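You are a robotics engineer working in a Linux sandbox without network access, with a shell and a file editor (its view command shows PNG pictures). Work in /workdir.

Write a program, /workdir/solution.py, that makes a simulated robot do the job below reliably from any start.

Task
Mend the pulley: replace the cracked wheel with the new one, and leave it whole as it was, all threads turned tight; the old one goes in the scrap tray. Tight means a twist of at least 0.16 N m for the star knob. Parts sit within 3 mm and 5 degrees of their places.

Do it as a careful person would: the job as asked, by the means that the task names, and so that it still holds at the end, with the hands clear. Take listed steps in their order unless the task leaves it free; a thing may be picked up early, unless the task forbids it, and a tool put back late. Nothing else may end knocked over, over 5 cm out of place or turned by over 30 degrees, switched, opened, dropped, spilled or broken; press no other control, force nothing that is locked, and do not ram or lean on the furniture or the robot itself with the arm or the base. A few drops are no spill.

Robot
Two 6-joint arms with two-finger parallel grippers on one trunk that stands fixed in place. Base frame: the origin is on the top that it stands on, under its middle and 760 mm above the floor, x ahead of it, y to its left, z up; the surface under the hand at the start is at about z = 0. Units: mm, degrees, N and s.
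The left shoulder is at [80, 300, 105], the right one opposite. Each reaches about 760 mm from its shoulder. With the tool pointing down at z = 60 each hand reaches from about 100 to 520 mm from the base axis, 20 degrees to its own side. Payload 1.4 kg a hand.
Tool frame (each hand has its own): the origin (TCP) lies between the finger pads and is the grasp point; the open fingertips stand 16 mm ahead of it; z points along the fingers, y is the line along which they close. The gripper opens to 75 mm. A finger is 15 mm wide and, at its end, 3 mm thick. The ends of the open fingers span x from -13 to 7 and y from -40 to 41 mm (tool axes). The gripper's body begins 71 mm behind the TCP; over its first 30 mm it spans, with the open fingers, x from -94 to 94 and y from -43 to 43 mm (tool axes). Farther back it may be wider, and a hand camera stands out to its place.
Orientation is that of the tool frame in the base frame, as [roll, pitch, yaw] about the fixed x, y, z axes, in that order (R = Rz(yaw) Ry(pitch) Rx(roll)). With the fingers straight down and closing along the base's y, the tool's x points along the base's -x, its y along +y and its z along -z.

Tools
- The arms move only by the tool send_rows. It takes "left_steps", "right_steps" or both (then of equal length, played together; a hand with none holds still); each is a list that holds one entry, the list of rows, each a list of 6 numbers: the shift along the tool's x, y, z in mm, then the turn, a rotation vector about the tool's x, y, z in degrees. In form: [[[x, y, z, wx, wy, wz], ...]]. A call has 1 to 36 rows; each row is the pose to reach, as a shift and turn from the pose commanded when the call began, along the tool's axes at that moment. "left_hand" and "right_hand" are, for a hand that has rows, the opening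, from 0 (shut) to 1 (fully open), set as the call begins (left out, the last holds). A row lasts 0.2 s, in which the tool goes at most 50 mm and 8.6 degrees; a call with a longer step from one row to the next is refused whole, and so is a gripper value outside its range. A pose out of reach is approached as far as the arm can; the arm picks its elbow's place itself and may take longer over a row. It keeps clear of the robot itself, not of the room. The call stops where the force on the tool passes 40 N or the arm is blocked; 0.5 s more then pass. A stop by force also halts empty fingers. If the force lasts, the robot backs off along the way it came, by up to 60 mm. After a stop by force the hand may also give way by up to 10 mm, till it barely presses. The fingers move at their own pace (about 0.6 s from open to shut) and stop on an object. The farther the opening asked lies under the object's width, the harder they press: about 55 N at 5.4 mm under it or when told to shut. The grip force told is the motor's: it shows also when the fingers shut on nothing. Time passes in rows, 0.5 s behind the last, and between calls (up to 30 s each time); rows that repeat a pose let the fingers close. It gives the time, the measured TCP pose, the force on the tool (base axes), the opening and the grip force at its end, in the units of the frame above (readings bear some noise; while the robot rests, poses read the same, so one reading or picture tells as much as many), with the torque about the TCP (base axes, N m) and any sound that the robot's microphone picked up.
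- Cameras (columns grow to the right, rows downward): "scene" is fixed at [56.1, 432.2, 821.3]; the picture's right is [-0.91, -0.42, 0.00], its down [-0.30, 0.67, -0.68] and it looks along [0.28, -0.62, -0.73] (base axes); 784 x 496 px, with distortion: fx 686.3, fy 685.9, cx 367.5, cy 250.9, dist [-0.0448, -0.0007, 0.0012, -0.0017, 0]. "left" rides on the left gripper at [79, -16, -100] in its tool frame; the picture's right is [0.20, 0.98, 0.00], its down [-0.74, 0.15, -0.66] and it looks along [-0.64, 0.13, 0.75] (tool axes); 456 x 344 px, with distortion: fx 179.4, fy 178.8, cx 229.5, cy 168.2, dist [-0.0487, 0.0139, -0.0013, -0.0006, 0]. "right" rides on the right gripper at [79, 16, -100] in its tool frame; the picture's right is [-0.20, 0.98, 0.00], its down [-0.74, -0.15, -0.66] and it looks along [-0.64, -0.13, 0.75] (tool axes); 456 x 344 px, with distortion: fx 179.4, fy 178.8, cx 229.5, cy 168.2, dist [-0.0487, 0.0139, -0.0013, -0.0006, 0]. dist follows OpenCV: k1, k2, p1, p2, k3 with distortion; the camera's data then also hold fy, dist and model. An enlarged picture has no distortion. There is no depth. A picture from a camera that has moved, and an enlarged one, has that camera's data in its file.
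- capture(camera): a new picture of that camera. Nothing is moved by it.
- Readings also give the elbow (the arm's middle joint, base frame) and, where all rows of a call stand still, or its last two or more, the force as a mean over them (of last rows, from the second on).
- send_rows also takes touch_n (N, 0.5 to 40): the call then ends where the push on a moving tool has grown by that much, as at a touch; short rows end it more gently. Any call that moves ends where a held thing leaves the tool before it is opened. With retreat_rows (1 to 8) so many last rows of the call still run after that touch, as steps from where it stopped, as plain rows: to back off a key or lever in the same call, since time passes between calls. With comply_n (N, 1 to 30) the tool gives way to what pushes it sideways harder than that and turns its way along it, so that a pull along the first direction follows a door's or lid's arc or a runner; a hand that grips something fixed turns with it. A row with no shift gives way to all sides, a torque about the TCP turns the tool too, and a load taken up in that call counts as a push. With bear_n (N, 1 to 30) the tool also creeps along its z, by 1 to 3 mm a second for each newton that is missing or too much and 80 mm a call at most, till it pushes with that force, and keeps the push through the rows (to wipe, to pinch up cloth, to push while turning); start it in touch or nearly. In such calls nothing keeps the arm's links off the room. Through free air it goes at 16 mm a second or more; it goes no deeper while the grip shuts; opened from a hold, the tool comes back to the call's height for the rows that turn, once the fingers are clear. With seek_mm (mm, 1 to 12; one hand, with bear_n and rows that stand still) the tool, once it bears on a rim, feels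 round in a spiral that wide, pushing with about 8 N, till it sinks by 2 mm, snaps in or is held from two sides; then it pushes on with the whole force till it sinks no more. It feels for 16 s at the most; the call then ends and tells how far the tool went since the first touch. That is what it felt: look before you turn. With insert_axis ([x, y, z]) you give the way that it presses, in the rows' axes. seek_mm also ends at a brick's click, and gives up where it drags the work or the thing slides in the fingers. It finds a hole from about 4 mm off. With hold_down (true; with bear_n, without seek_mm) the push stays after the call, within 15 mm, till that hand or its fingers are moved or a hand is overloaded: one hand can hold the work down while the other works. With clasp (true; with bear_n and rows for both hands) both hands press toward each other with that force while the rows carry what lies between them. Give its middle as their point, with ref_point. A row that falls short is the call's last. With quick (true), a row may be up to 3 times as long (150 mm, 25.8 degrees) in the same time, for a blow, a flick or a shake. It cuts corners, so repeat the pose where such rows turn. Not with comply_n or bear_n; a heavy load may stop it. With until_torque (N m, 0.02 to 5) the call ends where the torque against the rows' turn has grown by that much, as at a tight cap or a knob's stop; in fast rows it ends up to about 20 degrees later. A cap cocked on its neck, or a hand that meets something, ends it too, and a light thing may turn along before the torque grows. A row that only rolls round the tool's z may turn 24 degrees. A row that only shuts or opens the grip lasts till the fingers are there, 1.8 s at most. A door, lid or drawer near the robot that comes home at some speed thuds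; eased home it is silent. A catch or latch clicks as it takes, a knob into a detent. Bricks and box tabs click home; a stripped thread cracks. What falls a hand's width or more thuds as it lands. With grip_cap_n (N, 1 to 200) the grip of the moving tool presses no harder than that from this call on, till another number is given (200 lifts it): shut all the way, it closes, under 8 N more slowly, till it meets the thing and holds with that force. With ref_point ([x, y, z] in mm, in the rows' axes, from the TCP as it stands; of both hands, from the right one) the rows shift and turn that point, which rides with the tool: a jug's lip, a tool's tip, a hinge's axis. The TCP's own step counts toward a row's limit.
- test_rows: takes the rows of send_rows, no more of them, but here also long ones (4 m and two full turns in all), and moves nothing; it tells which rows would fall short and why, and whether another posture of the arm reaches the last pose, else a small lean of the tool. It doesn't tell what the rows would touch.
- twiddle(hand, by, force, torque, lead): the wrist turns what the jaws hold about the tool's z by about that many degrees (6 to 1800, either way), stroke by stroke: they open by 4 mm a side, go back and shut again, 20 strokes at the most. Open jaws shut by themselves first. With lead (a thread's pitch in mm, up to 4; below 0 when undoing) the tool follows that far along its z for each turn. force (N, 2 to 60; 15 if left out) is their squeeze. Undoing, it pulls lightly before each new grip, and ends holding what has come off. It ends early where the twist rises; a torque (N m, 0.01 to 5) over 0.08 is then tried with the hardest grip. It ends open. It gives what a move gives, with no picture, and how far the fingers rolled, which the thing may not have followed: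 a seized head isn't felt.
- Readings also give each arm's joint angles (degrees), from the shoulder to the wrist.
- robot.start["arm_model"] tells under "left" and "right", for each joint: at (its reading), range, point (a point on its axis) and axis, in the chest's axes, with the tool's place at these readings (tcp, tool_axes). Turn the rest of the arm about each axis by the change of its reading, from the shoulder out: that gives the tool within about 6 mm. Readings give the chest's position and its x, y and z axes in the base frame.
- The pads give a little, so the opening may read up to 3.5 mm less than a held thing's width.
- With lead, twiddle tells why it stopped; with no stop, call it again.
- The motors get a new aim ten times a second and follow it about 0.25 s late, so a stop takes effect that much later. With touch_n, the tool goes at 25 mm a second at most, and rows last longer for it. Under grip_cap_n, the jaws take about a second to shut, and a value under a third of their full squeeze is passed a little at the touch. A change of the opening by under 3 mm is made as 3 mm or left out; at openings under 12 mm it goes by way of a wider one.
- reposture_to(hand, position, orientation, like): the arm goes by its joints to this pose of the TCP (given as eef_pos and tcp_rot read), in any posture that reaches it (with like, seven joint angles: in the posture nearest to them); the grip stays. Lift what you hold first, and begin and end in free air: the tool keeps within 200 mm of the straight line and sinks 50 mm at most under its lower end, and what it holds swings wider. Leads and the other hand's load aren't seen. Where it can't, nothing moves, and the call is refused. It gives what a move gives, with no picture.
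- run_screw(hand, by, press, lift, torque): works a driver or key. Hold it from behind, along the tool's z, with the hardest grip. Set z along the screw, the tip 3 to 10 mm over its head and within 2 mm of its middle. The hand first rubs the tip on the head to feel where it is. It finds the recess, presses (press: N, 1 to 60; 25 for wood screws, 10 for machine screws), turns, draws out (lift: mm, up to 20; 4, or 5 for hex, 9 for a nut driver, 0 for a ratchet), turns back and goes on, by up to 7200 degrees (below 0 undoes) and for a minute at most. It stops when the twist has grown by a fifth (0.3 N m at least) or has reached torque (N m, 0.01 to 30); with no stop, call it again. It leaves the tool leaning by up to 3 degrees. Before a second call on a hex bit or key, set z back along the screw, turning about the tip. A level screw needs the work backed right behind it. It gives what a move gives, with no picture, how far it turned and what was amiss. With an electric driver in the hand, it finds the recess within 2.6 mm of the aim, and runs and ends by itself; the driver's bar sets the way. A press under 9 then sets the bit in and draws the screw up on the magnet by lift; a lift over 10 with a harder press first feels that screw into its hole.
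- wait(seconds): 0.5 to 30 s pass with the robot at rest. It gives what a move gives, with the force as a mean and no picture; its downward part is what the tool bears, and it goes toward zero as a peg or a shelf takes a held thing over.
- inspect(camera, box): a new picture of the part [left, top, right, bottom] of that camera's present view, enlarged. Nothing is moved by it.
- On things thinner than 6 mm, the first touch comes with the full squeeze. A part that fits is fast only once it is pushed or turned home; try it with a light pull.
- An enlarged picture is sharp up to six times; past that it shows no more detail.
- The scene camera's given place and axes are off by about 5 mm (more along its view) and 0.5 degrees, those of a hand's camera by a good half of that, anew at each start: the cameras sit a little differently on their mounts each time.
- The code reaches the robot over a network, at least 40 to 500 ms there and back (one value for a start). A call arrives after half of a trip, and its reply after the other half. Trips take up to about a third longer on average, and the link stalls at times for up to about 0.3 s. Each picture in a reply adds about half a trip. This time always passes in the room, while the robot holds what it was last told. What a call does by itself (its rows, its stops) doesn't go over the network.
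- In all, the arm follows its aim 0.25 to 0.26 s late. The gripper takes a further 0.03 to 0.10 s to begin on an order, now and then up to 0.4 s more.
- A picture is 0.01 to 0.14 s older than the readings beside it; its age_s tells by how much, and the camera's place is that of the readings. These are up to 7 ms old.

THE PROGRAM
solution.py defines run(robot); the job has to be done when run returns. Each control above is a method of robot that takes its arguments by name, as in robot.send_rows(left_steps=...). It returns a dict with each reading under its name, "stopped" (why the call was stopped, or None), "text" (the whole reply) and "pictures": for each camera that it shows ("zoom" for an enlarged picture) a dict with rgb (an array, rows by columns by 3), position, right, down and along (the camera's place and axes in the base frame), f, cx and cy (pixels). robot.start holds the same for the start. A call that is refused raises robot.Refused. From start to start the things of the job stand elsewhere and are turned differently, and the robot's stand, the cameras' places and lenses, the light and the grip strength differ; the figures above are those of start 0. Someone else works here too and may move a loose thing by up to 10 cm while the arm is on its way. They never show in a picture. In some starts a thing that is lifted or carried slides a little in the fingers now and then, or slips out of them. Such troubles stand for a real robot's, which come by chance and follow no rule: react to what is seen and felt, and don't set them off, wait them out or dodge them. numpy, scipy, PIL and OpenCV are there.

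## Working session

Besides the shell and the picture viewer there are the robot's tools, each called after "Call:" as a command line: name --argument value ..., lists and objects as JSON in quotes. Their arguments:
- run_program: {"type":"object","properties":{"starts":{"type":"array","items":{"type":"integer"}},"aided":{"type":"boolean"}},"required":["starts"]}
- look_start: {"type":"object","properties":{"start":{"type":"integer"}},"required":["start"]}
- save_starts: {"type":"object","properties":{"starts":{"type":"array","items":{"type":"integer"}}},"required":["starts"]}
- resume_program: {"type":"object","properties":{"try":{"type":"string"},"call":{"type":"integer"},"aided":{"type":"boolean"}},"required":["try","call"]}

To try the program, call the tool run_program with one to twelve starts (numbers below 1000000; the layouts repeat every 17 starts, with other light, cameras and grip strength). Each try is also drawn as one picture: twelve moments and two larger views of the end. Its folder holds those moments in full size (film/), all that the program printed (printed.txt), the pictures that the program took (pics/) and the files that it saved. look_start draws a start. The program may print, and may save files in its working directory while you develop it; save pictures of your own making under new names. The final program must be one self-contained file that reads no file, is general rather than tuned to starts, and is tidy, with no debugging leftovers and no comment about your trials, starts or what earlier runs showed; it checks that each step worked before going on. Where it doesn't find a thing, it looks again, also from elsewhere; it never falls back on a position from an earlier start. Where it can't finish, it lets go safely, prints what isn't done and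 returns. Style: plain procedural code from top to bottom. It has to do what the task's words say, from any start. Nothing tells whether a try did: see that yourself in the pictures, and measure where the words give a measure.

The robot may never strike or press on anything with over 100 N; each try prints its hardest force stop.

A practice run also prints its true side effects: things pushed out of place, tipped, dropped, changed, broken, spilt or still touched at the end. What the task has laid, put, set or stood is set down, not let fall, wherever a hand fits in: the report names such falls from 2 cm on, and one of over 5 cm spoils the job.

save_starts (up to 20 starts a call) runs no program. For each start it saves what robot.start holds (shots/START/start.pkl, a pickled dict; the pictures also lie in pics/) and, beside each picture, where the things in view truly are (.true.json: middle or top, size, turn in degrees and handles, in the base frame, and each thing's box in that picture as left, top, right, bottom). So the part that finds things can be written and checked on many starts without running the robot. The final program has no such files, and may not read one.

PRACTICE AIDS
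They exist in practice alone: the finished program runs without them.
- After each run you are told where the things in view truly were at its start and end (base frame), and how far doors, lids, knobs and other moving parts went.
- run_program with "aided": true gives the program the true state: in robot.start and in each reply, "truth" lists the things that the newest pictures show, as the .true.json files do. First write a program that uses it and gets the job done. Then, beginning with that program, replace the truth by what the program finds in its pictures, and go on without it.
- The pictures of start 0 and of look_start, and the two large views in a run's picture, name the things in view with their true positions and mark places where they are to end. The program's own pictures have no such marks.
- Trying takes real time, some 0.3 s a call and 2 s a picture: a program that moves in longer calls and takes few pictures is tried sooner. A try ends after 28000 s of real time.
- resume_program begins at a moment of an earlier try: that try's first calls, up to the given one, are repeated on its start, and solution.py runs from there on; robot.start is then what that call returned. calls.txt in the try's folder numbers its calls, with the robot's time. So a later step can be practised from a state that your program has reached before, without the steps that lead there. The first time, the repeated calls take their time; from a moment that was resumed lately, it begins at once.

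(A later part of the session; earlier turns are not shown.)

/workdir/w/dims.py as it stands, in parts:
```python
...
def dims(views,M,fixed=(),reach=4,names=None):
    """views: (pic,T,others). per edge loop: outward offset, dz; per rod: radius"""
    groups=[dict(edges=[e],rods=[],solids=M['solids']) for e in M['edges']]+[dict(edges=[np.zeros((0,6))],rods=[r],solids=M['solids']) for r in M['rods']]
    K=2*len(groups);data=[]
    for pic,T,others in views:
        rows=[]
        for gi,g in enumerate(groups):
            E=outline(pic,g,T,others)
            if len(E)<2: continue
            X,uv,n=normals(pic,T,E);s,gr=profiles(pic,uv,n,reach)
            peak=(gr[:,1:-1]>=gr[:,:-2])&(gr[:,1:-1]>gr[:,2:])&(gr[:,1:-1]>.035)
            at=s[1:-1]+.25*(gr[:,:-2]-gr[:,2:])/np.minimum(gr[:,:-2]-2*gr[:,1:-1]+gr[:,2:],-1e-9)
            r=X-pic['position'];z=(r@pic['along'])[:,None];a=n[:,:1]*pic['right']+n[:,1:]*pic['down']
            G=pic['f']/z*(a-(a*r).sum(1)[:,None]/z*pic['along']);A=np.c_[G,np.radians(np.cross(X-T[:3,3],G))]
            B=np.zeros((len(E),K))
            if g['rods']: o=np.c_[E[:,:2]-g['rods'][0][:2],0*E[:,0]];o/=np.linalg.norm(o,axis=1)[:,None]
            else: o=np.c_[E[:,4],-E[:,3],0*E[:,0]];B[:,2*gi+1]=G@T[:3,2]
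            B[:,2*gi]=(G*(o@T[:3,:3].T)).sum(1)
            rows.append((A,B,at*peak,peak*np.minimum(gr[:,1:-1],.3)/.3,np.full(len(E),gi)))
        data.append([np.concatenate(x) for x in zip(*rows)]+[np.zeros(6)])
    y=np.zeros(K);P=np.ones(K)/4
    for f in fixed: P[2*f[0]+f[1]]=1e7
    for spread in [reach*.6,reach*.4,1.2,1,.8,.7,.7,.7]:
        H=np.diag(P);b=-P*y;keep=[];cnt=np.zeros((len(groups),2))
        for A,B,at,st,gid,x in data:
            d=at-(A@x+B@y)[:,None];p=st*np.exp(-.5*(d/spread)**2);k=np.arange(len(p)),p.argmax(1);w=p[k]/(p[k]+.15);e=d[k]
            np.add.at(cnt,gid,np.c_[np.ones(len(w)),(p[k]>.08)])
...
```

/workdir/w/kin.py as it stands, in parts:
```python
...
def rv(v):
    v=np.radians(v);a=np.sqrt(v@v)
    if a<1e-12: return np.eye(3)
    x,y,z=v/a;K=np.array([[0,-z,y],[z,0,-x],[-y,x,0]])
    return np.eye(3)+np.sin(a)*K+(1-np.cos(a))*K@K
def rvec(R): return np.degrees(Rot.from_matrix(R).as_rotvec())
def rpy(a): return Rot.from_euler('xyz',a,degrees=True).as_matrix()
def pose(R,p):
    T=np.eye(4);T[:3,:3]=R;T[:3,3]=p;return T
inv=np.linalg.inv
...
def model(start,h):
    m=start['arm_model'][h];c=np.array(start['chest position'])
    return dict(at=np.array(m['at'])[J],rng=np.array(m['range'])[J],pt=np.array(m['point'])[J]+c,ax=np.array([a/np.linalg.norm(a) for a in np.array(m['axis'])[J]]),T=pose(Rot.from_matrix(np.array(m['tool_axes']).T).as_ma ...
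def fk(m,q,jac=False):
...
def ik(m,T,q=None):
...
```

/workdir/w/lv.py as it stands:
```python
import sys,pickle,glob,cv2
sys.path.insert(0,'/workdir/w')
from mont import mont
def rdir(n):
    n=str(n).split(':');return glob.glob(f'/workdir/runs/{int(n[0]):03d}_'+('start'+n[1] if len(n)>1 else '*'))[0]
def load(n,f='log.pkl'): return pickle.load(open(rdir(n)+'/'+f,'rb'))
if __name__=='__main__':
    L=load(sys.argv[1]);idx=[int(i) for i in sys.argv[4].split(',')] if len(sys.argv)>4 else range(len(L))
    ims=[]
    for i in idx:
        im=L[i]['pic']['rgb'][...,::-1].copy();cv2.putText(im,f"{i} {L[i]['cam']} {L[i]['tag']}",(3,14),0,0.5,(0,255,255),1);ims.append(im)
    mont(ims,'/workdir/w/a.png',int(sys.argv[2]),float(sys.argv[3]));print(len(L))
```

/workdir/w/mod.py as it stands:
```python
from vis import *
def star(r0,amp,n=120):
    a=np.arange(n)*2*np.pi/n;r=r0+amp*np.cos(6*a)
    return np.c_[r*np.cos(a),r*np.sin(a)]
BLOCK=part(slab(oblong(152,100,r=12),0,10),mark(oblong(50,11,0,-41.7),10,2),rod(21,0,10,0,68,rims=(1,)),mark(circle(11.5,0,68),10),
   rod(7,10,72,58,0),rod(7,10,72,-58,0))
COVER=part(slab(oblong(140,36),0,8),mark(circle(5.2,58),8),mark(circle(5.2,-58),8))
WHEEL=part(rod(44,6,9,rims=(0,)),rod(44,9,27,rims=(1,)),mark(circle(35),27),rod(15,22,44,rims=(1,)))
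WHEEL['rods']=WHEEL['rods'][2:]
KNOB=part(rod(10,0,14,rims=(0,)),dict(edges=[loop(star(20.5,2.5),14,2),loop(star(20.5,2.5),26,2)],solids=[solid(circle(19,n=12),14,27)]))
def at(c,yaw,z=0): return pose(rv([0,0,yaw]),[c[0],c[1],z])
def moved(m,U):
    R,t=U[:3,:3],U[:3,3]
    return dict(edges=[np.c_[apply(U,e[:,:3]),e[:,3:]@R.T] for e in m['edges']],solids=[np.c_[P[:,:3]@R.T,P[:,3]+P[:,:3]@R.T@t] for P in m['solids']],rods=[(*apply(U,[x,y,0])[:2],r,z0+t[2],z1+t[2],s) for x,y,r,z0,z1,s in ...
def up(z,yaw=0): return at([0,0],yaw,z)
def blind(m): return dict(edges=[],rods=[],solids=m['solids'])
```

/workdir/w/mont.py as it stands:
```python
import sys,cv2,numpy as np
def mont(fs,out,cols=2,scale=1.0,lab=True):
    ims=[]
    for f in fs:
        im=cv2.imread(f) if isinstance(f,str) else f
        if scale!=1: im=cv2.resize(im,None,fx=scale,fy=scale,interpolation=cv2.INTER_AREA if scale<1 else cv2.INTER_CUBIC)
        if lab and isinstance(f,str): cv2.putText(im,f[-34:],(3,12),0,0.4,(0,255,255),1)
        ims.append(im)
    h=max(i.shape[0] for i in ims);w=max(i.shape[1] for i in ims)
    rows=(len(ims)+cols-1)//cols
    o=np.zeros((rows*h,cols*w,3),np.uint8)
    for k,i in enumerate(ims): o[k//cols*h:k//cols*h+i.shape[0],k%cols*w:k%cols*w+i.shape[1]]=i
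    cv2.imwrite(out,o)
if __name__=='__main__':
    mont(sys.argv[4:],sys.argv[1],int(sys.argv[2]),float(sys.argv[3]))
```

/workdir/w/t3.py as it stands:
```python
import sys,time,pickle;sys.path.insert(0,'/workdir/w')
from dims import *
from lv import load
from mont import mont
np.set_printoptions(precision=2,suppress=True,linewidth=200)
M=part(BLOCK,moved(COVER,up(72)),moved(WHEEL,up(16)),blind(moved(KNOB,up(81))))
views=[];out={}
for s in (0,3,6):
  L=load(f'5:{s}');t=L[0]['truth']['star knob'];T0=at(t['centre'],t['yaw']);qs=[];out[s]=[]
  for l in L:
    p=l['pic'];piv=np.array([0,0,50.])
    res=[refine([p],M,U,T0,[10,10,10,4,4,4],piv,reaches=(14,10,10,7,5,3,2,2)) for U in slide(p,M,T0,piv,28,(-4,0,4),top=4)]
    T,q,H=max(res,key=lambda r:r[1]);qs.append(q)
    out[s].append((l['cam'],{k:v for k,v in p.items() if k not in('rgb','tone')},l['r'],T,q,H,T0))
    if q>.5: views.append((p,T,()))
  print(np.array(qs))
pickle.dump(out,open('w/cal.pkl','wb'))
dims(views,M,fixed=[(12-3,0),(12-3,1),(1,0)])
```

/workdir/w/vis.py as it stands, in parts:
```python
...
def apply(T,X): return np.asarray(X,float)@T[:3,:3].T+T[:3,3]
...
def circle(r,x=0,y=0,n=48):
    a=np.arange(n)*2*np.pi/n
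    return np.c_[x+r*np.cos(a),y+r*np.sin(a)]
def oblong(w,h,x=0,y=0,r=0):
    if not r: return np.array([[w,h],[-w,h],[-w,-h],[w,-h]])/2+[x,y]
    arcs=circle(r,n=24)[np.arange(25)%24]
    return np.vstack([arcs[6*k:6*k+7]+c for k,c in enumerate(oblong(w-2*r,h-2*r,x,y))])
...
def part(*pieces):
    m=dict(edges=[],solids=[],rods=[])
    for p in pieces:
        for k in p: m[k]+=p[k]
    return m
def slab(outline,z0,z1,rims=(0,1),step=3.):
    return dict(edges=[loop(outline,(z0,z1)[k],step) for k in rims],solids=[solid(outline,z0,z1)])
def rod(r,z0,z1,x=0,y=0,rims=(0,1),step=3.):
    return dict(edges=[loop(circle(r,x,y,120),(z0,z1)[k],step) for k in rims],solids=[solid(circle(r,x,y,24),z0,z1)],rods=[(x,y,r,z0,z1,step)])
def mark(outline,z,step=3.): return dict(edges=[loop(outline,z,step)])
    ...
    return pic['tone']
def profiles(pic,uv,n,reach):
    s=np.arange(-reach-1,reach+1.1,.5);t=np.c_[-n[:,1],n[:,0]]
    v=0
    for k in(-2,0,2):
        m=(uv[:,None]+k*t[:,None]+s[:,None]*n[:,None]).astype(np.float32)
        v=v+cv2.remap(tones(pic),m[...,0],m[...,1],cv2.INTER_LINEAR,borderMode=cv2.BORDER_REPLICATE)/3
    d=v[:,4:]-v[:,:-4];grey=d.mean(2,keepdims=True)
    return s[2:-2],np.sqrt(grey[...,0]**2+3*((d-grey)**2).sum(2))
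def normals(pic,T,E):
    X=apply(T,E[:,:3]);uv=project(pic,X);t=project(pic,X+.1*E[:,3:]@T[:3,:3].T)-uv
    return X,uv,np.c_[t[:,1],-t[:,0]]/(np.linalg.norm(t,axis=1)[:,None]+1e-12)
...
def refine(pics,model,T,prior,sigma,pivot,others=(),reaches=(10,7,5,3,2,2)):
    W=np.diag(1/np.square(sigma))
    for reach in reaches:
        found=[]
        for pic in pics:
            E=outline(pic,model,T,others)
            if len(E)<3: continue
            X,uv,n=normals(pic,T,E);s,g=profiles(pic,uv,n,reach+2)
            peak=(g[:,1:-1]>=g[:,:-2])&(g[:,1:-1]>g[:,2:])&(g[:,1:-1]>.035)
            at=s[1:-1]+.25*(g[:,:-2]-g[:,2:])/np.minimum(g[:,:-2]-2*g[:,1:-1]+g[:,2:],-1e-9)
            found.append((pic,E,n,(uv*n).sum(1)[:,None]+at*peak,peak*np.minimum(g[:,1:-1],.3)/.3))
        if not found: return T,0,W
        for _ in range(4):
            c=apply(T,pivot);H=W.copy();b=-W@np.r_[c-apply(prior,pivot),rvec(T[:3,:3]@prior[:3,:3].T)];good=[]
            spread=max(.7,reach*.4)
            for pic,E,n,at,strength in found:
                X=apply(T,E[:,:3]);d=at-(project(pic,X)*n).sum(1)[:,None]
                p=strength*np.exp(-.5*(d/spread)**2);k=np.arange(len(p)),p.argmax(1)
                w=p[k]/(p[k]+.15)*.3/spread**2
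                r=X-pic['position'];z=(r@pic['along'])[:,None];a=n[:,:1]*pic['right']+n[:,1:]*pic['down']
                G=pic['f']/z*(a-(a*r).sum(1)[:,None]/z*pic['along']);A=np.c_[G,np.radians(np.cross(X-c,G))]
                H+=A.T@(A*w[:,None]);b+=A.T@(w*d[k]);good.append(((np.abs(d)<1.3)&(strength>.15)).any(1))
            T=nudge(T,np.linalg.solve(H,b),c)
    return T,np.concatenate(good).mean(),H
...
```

```bash
cd /workdir; python3 - <<'E'
s=open('w/vis.py').read()
a=s.index('def profiles');b=s.index('def normals')
s=s[:a]+'''def contrast(d):
    grey=d.mean(-1,keepdims=True)
    return np.sqrt(grey[...,0]**2+3*((d-grey)**2).sum(-1))
def crossings(pic,uv,n,reach):
    if 'soft' not in pic: pic['soft']=cv2.GaussianBlur(pic['rgb'].astype(np.float32),(0,0),.7)
    s=np.arange(-reach-1,reach+1.1,.5);t=np.c_[-n[:,1],n[:,0]]
    v=0
    for k in(-2,0,2):
        m=(uv[:,None]+k*t[:,None]+s[:,None]*n[:,None]).astype(np.float32)
        v=v+cv2.remap(pic['soft'],m[...,0],m[...,1],cv2.INTER_LINEAR,borderMode=cv2.BORDER_REPLICATE)/3
    g=contrast(v[:,4:]-v[:,:-4]);a,b,c=g[:,:-2],g[:,1:-1],g[:,2:]
    strength=np.minimum(b/(v[:,3:-3].mean(2)+25),.3)/.3
    peak=(b>=a)&(b>c)&(strength>.11)
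    return peak*(s[3:-3]+.25*(a-c)/np.minimum(a-2*b+c,-1e-9)),peak*strength
'''+s[b:]
a=s.index("            X,uv,n=normals(pic,T,E);s,g=");b=s.index("        if not found")
s=s[:a]+'''            X,uv,n=normals(pic,T,E);at,strength=crossings(pic,uv,n,reach+2)
            found.append((pic,E,n,(uv*n).sum(1)[:,None]+at,strength))
'''+s[b:]
open('w/vis.py','w').write(s)
s=open('w/dims.py').read()
a=s.index("            X,uv,n=normals");b=s.index("            r=X-pic")
s=s[:a]+"            X,uv,n=normals(pic,T,E);at,st=crossings(pic,uv,n,reach)\n"+s[b:]
s=s.replace("at*peak,peak*np.minimum(gr[:,1:-1],.3)/.3","at,st")
open('w/dims.py','w').write(s)
E
sed -i 's/^WHEEL=.*/WHEEL=part(rod(44,6,9,rims=(0,)),rod(44,9,29,rims=(1,)),mark(circle(34.5),28),rod(15,22,44,rims=(1,)))/; s/rod(7,10,72,58,0),rod(7,10,72,-58,0)/rod(6.5,10,72,58,0,(0,)),rod(6.5,10,72,-58,0,(0,))/; s/circle(11.5,0,68)/circle(11,0,68)/; s/circle(5.2,/circle(5,/g' w/mod.py
sed -i 's/fixed=.*/fixed=[(8,0),(8,1),(1,0)])/' w/t3.py
python3 w/t3.py | tail -19
cat > w/t4.py <<'E'
import sys,time,pickle;sys.path.insert(0,'/workdir/w')
from mod import *
from lv import load
from scipy.optimize import least_squares
np.set_printoptions(precision=2,suppress=True,linewidth=200)
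out=pickle.load(open('w/cal.pkl','rb'))
def cam_pose(p): return pose(Rot.from_matrix(np.c_[p['right'],p['down'],p['along']]).as_matrix(),p['position'])
def D(x): return pose(rv(x[3:]),x[:3])
for s in out:
  st=load(f'5:{s}','start.pkl')
  for h in('right','left'):
    m=model(st,h);Mo=inv(pose(rpy(st[h+'_tcp_rot']),st[h+'_eef_pos']))@cam_pose(st['pictures'][h])
    V=[]
    for cam,p,r,T,q,H,T0 in out[s]:
        if cam!=h: continue
        G=cam_pose(p)@inv(Mo);qq=ik(m,G,np.array(r[h+'_joint angles'])[J]);V.append((G,qq,T,T0))
    def res(x,mode):
        o=[]
        for G,q,T,T0 in V:
            Gt=fk(m,q+x[:6])@inv(fk(m,q))@G
            Bt=Gt@D(x[6:12])@inv(G)@T
            B0=D(np.r_[x[12:15],0,0,0])@T0@D(np.r_[0,0,0,x[15:18]])
            o.append(np.r_[apply(Bt,[0,0,60])-apply(B0,[0,0,60]),2*rvec(Bt[:3,:3]@B0[:3,:3].T)])
        return np.r_[np.ravel(o),.3*x/np.array(mode)]
    e=1e-4
    for name,mode in [('joints+mount',[2]*6+[3]*3+[.4]*3+[.4,.4,.3,.05,.05,.4]),('mount+base',[e]*6+[5]*3+[3]*3+[10,10,10,3,3,3]),('all',[2]*6+[5]*3+[3]*3+[10,10,10,3,3,3])]:
        r=least_squares(res,np.zeros(18),args=(mode,));E=r.fun[:-18].reshape(-1,6)/[1,1,1,2,2,2]
        print(s,h,name,'rms',E.std(0),'x',r.x)
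E
python3 w/t4.py
```

```text
0 loop x-76.0..76.0 y-50.0..50.0 z0.0 off -0.03+-0.02 dz 2.48+-0.06 n 4670 hit 0.97
1 loop x-76.0..76.0 y-50.0..50.0 z10.0 off -0.00+-0.00 dz 1.64+-0.03 n 9556 hit 0.90
2 loop x-25.0..25.0 y-47.2..-36.2 z10.0 off 0.19+-0.01 dz 1.47+-0.04 n 3115 hit 0.99
3 loop x-21.0..20.9 y47.0..89.0 z10.0 off 0.30+-0.02 dz 1.37+-0.05 n 2354 hit 0.78
4 loop x-11.0..10.9 y57.0..79.0 z10.0 off -0.02+-0.02 dz 2.30+-0.06 n 1283 hit 0.82
5 loop x51.6..64.4 y-6.4..6.4 z10.0 off -0.04+-0.04 dz 1.64+-0.13 n 680 hit 0.76
6 loop x-64.4..-51.6 y-6.4..6.4 z10.0 off 0.01+-0.04 dz 1.88+-0.11 n 674 hit 0.93
7 loop x-70.0..70.0 y-18.0..18.0 z72.0 off -0.01+-0.02 dz 0.38+-0.04 n 5294 hit 0.90
8 loop x-70.0..70.0 y-18.0..18.0 z80.0 off -0.00+-0.00 dz -0.00+-0.00 n 9607 hit 0.92
9 loop x53.1..62.9 y-4.9..4.9 z80.0 off -0.05+-0.01 dz 0.32+-0.03 n 1880 hit 0.91
10 loop x-62.9..-53.1 y-4.9..4.9 z80.0 off -0.06+-0.01 dz 0.31+-0.03 n 1878 hit 0.92
11 loop x-44.0..44.0 y-44.0..44.0 z22.0 off -0.27+-0.02 dz 1.02+-0.07 n 3094 hit 0.52
12 loop x-44.0..44.0 y-44.0..44.0 z45.0 off 0.22+-0.01 dz 1.83+-0.03 n 5035 hit 0.92
13 loop x-34.4..34.4 y-34.4..34.4 z44.0 off 0.00+-2.00 dz 0.00+-2.00 n 0 hit 0.00
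14 loop x-15.0..14.9 y-15.0..15.0 z60.0 off -0.61+-0.08 dz 0.67+-0.14 n 478 hit 0.87
15 rod [ 0 68 21  0 10] off 0.70+-0.05 dz 0.00+-2.00 n 190 hit 0.95
16 rod [58.   0.   6.5 10.  72. ] off -0.01+-0.02 dz 0.00+-2.00 n 1556 hit 0.85
17 rod [-58.    0.    6.5  10.   72. ] off -0.03+-0.02 dz 0.00+-2.00 n 1539 hit 0.90
18 rod [ 0.  0. 15. 38. 60.] off 0.10+-0.03 dz 0.00+-2.00 n 349 hit 0.96
0 right joints+mount rms [0.8  0.56 0.64 0.16 0.18 0.11] x [-1.1   1.    0.23  1.59 -0.01 -1.1   2.55  0.01  1.78 -0.09  0.72 -0.04 -2.01 -1.7   0.27 -0.13  0.17 -1.26]
0 right mount+base rms [1.51 1.2  1.67 0.18 0.23 0.11] x [-0.    0.    0.    0.   -0.   -0.    2.56 -1.45  3.51 -0.2   0.31 -1.31  4.4  13.11  6.33  1.73  2.53  0.02]
0 right all rms [0.42 0.43 0.42 0.1  0.16 0.11] x [-0.83 -0.45 -0.64  3.19 -0.61 -0.34  2.7  -0.29  0.63 -0.23  0.63 -0.69 -8.39 -0.16 12.22 -0.25  1.25 -1.02]
0 left joints+mount rms [0.77 0.53 0.75 0.16 0.27 0.2 ] x [-0.89  0.34  0.72  0.83 -0.79  3.79 -6.57  2.48  3.61 -0.06  0.12 -0.19  0.23 -0.56  0.19 -0.07 -0.02  0.58]
0 left mount+base rms [1.09 0.66 1.01 0.14 0.19 0.26] x [ -0.     0.     0.     0.    -0.     0.    -6.3    0.15   6.26  -0.04   0.14  -4.08   4.04 -11.53   5.4    1.5   -1.23   0.01]
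0 left all rms [0.8  0.48 0.72 0.12 0.17 0.18] x [-0.76 -2.    0.34  1.17 -1.16  1.22 -6.5   0.87  3.35 -0.03  0.   -2.97 -0.54 -5.6  19.26  0.87 -2.34  0.54]
3 right joints+mount rms [0.58 0.49 0.62 0.19 0.22 0.17] x [ 0.4  -0.16  0.71 -1.28 -0.56 -1.15  2.16 -0.82 -0.73  0.27  0.45 -0.03  0.84  1.05  0.06 -0.11  0.09  0.48]
3 right mount+base rms [0.65 0.73 1.01 0.18 0.29 0.19] x [ 0.   -0.   -0.   -0.   -0.   -0.    1.96 -1.99 -1.89  0.2   0.47 -1.19  2.66 -6.62  2.82 -0.41 -0.71 -0.03]
3 right all rms [0.61 0.47 0.41 0.15 0.16 0.16] x [-0.06 -0.81  0.6  -1.63 -1.05 -0.47  2.2  -1.57  0.1   0.14  0.37 -0.63  3.56  4.93  4.48  0.33  1.34  0.13]
3 left joints+mount rms [0.42 0.51 0.74 0.17 0.19 0.18] x [-0.3  -0.58  1.73 -1.64 -1.87  2.68  0.66  0.51  1.62 -0.38  0.37 -0.11  1.2  -1.52  0.23 -0.12  0.01  0.08]
3 left mount+base rms [0.77 1.05 1.56 0.24 0.37 0.37] x [ 0.   -0.   -0.   -0.   -0.    0.    0.39 -1.29  0.45 -0.38  0.32 -3.11  7.32  5.58  5.68  1.2   1.12  0.51]
3 left all rms [0.4  0.48 0.5  0.16 0.11 0.15] x [-0.44 -1.41  0.48 -1.16 -2.31  0.92  0.65 -0.73  2.18 -0.26  0.23 -1.86  3.71 -7.65 11.19  0.07 -1.75  0.08]
6 right joints+mount rms [0.64 0.58 0.75 0.2  0.25 0.23] x [ 0.83  0.05  1.1  -0.94  1.54 -2.4   1.23 -2.94 -2.62 -0.08  0.24 -0.06 -0.71 -1.47 -0.09 -0.23  0.08  0.52]
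6 right mount+base rms [0.66 0.46 0.97 0.23 0.22 0.22] x [-0.   -0.    0.    0.    0.   -0.    1.12 -4.74 -2.81 -0.25  0.18 -2.44 -4.57  0.83  5.25 -1.97  0.33  0.04]
6 right all rms [0.54 0.45 0.66 0.19 0.22 0.2 ] x [ 0.11 -1.22  1.4  -0.79  0.9  -1.08  1.31 -4.04 -3.24 -0.22  0.13 -1.32 -0.96 -2.4   6.   -1.09  0.96 -0.07]
6 left joints+mount rms [0.56 0.28 0.61 0.13 0.23 0.11] x [-0.07  0.51  0.68  0.17  1.34 -1.96 -2.36 -1.07 -4.51 -0.1   0.42  0.09 -0.91  1.52  0.06 -0.   -0.1   0.15]
6 left mount+base rms [0.84 0.56 1.17 0.14 0.21 0.14] x [-0.    0.    0.    0.    0.   -0.   -2.01  0.25 -3.59  0.03  0.33  2.13 -5.16 -8.36  5.79  0.44 -2.05 -0.29]
6 left all rms [0.46 0.21 0.42 0.14 0.19 0.1 ] x [-0.19 -1.21  0.91  0.75  1.05 -0.62 -2.17  0.01 -5.67 -0.03  0.36  1.4  -3.41  3.44  8.97  0.59 -0.92  0.22]
```

```bash
cd /workdir; python3 - <<'E'
s=open('w/mod.py').read()
a=s.index('BLOCK=');b=s.index("WHEEL['rods']")
s=s[:a]+'''BLOCK=part(slab(oblong(152,100,r=12),2.5,12),mark(oblong(50.4,11.3,0,-41.7),12,2),rod(21.3,2.5,12,0,68,rims=(1,)),mark(circle(11,0,68),12),
   rod(6.5,12,72,58,0,(0,)),rod(6.5,12,72,-58,0,(0,)))
COVER=part(slab(oblong(140,36),0,8),mark(circle(5,58),8),mark(circle(5,-58),8))
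WHEEL=part(rod(44,7,9,rims=(0,)),rod(44,9,31,rims=(1,)),mark(circle(34.5),31),rod(15,25,44,rims=(1,)))
'''+s[b:]
open('w/mod.py','w').write(s)
E
python3 w/t3.py | tail -19
cat > w/t4.py <<'E'
import sys,time,pickle;sys.path.insert(0,'/workdir/w')
from mod import *
from lv import load
from scipy.optimize import least_squares
np.set_printoptions(precision=2,suppress=True,linewidth=200)
out=pickle.load(open('w/cal.pkl','rb'))
def cam_pose(p): return pose(Rot.from_matrix(np.c_[p['right'],p['down'],p['along']]).as_matrix(),p['position'])
def D(x): return pose(rv(x[3:]),x[:3])
def grav(m,q):
    T=np.eye(4);A=[];P=[]
    for i in range(6):
        A.append(T[:3,:3]@m['ax'][i]);P.append(T[:3,:3]@m['pt'][i]+T[:3,3])
        R=rv(m['ax'][i]*(q[i]-m['at'][i]));T=T@pose(R,m['pt'][i]-R@m['pt'][i])
    T=T@m['T']
    masses=[(1,1.2,(P[1]+P[2])/2),(2,1.,(P[2]+P[3])/2),(3,.45,P[4]),(4,.4,P[5]),(5,.6,apply(T,[-35,0,-90]))]
    return np.array([sum(A[i]@np.cross(c-P[i],[0,0,-9.8e-3*w]) for j,w,c in masses if j>=i) for i in range(6)])
for s in out:
  st=load(f'5:{s}','start.pkl')
  for h in('right','left'):
    m=model(st,h);Mo=inv(pose(rpy(st[h+'_tcp_rot']),st[h+'_eef_pos']))@cam_pose(st['pictures'][h])
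    V=[];last=m['at']
    for cam,p,r,T,q,H,T0 in out[s]:
        if cam!=h: continue
        G=cam_pose(p)@inv(Mo);qq=ik(m,G,np.array(r[h+'_joint angles'])[J]);V.append((G,qq,T,T0,grav(m,qq),np.tanh((qq-last)/2)));last=qq
    def res(x,mode):
        o=[]
        for G,q,T,T0,g,sg in V:
            Gt=fk(m,q+x[:6]+x[18:24]*g-x[24:30]*sg)@inv(fk(m,q))@G
            Bt=Gt@D(x[6:12])@inv(G)@T
            B0=D(np.r_[x[12:15],0,0,0])@T0@D(np.r_[0,0,0,x[15:18]])
            o.append(np.r_[apply(Bt,[0,0,60])-apply(B0,[0,0,60]),2*rvec(Bt[:3,:3]@B0[:3,:3].T)])
        return np.r_[np.ravel(o),.3*x/np.array(mode)]
    e=1e-4;base=[2]*6+[3]*3+[.4]*3+[.4,.4,.3,.05,.05,.4]
    for name,mode in [('j  ',base+[e]*12),('jg ',base+[1]*6+[e]*6),('jgb',base+[1]*6+[.3]*6)]:
        r=least_squares(res,np.zeros(30),args=(mode,));E=r.fun[:-30].reshape(-1,6)/[1,1,1,2,2,2]
        print(s,h,name,'rms',np.sqrt((E**2).mean(0)),'' if name!='jgb' else f'\n     {r.x[:18]}\n     {r.x[18:]}')
print(V[0][4])
E
python3 w/t4.py
```

```text
0 loop x-76.0..76.0 y-50.0..50.0 z2.5 off -0.01+-0.02 dz 0.01+-0.06 n 4682 hit 0.97
1 loop x-76.0..76.0 y-50.0..50.0 z12.0 off -0.00+-0.00 dz -0.36+-0.03 n 9554 hit 0.90
2 loop x-25.2..25.2 y-47.4..-36.1 z12.0 off 0.05+-0.01 dz -0.49+-0.04 n 3082 hit 0.99
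3 loop x-21.2..21.2 y46.8..89.2 z12.0 off 0.08+-0.02 dz -0.68+-0.05 n 2412 hit 0.79
4 loop x-11.0..10.9 y57.0..79.0 z12.0 off 0.00+-0.02 dz 0.30+-0.06 n 1291 hit 0.81
5 loop x51.6..64.4 y-6.4..6.4 z12.0 off -0.03+-0.04 dz -0.33+-0.12 n 678 hit 0.76
6 loop x-64.4..-51.6 y-6.4..6.4 z12.0 off 0.02+-0.04 dz -0.09+-0.11 n 676 hit 0.92
7 loop x-70.0..70.0 y-18.0..18.0 z72.0 off -0.01+-0.02 dz 0.37+-0.03 n 5304 hit 0.90
8 loop x-70.0..70.0 y-18.0..18.0 z80.0 off -0.00+-0.00 dz 0.00+-0.00 n 9617 hit 0.92
9 loop x53.1..62.9 y-4.9..4.9 z80.0 off -0.07+-0.01 dz 0.27+-0.03 n 1878 hit 0.91
10 loop x-62.9..-53.1 y-4.9..4.9 z80.0 off -0.07+-0.01 dz 0.27+-0.03 n 1874 hit 0.92
11 loop x-44.0..44.0 y-44.0..44.0 z23.0 off -0.25+-0.02 dz -0.39+-0.07 n 3105 hit 0.54
12 loop x-44.0..44.0 y-44.0..44.0 z47.0 off 0.22+-0.01 dz -0.19+-0.03 n 5045 hit 0.92
13 loop x-34.4..34.4 y-34.4..34.4 z47.0 off -0.34+-0.01 dz -2.36+-0.03 n 3455 hit 0.88
14 loop x-15.0..14.9 y-15.0..15.0 z60.0 off -0.74+-0.08 dz 0.45+-0.13 n 492 hit 0.85
15 rod [ 0.  68.  21.3  2.5 12. ] off 0.42+-0.05 dz 0.00+-2.00 n 191 hit 0.95
16 rod [58.   0.   6.5 12.  72. ] off -0.02+-0.02 dz 0.00+-2.00 n 1480 hit 0.87
17 rod [-58.    0.    6.5  12.   72. ] off -0.03+-0.02 dz 0.00+-2.00 n 1473 hit 0.90
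18 rod [ 0.  0. 15. 41. 60.] off 0.10+-0.04 dz 0.00+-2.00 n 262 hit 0.98
0 right j   rms [0.87 0.56 0.73 0.16 0.21 0.15] 
0 right jg  rms [0.5  0.55 0.6  0.21 0.21 0.15] 
0 right jgb rms [0.46 0.48 0.56 0.17 0.16 0.13] 
     [-1.08  0.9  -3.32  1.58  0.02 -1.18  3.62  0.1   1.27 -0.13  0.08 -0.05 -0.49 -0.2   0.02 -0.17  0.16 -1.12]
     [ 0.    0.1   0.6   0.01 -1.72 -0.1   0.13  0.13 -0.02 -0.03  0.17  0.07]
0 left j   rms [0.79 0.49 0.56 0.14 0.17 0.2 ] 
0 left jg  rms [0.76 0.46 0.55 0.13 0.14 0.2 ] 
0 left jgb rms [0.56 0.34 0.48 0.15 0.15 0.16] 
     [-0.9  -0.73  1.78  0.68 -0.76  3.74 -6.18  2.31  4.4  -0.11 -0.4  -0.18 -0.05 -0.08  0.12 -0.16 -0.06  0.63]
     [ 0.    0.07 -0.13  0.2   0.04  0.11  0.1   0.06  0.03  0.01  0.22  0.08]
3 right j   rms [0.63 0.41 0.65 0.14 0.16 0.17] 
3 right jg  rms [0.58 0.41 0.53 0.16 0.15 0.16] 
3 right jgb rms [0.48 0.35 0.45 0.13 0.12 0.13] 
     [ 0.56 -1.18  2.86 -1.97 -0.34 -1.07  2.96 -0.78 -2.92  0.26 -0.16 -0.03  0.2   0.15 -0.02 -0.11  0.13  0.48]
     [-0.    0.08 -0.22  0.15 -0.17  0.09  0.13  0.12  0.15  0.12  0.08  0.06]
3 left j   rms [0.49 0.43 0.61 0.16 0.16 0.2 ] 
3 left jg  rms [0.47 0.47 0.46 0.19 0.14 0.2 ] 
3 left jgb rms [0.46 0.44 0.46 0.18 0.13 0.2 ] 
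     [-0.22 -1.61  2.68 -1.54 -1.75  2.65  1.79  0.53  2.44 -0.36 -0.2  -0.11  0.53 -0.68  0.11 -0.19 -0.03  0.05]
     [ 0.    0.12 -0.17  0.17  0.82 -0.04  0.01  0.03  0.01  0.05 -0.01  0.03]
6 right j   rms [0.74 0.55 0.58 0.11 0.23 0.23] 
6 right jg  rms [0.62 0.54 0.58 0.14 0.22 0.22] 
6 right jgb rms [0.49 0.36 0.57 0.11 0.2  0.16] 
     [ 0.86  0.55 -0.43 -0.73  1.59 -2.31  2.29 -2.73 -3.68  0.03 -0.43 -0.06 -0.07 -0.28 -0.04 -0.26  0.02  0.44]
     [-0.    0.01  0.18 -0.   -0.8   0.13  0.16  0.03  0.05  0.05  0.13  0.14]
6 left j   rms [0.58 0.38 0.52 0.11 0.14 0.15] 
6 left jg  rms [0.52 0.36 0.33 0.12 0.12 0.16] 
6 left jgb rms [0.36 0.2  0.3  0.11 0.12 0.12] 
     [ 0.01  1.   -1.58  0.81  1.43 -1.88 -1.14 -1.02 -1.87 -0.1  -0.09  0.09 -0.21  0.3   0.02 -0.08 -0.14  0.17]
     [-0.   -0.05  0.24  0.09  0.51  0.17  0.1   0.05  0.03  0.05  0.   -0.02]
[ 0.    5.99  5.38  0.64  0.09 -0.  ]
```

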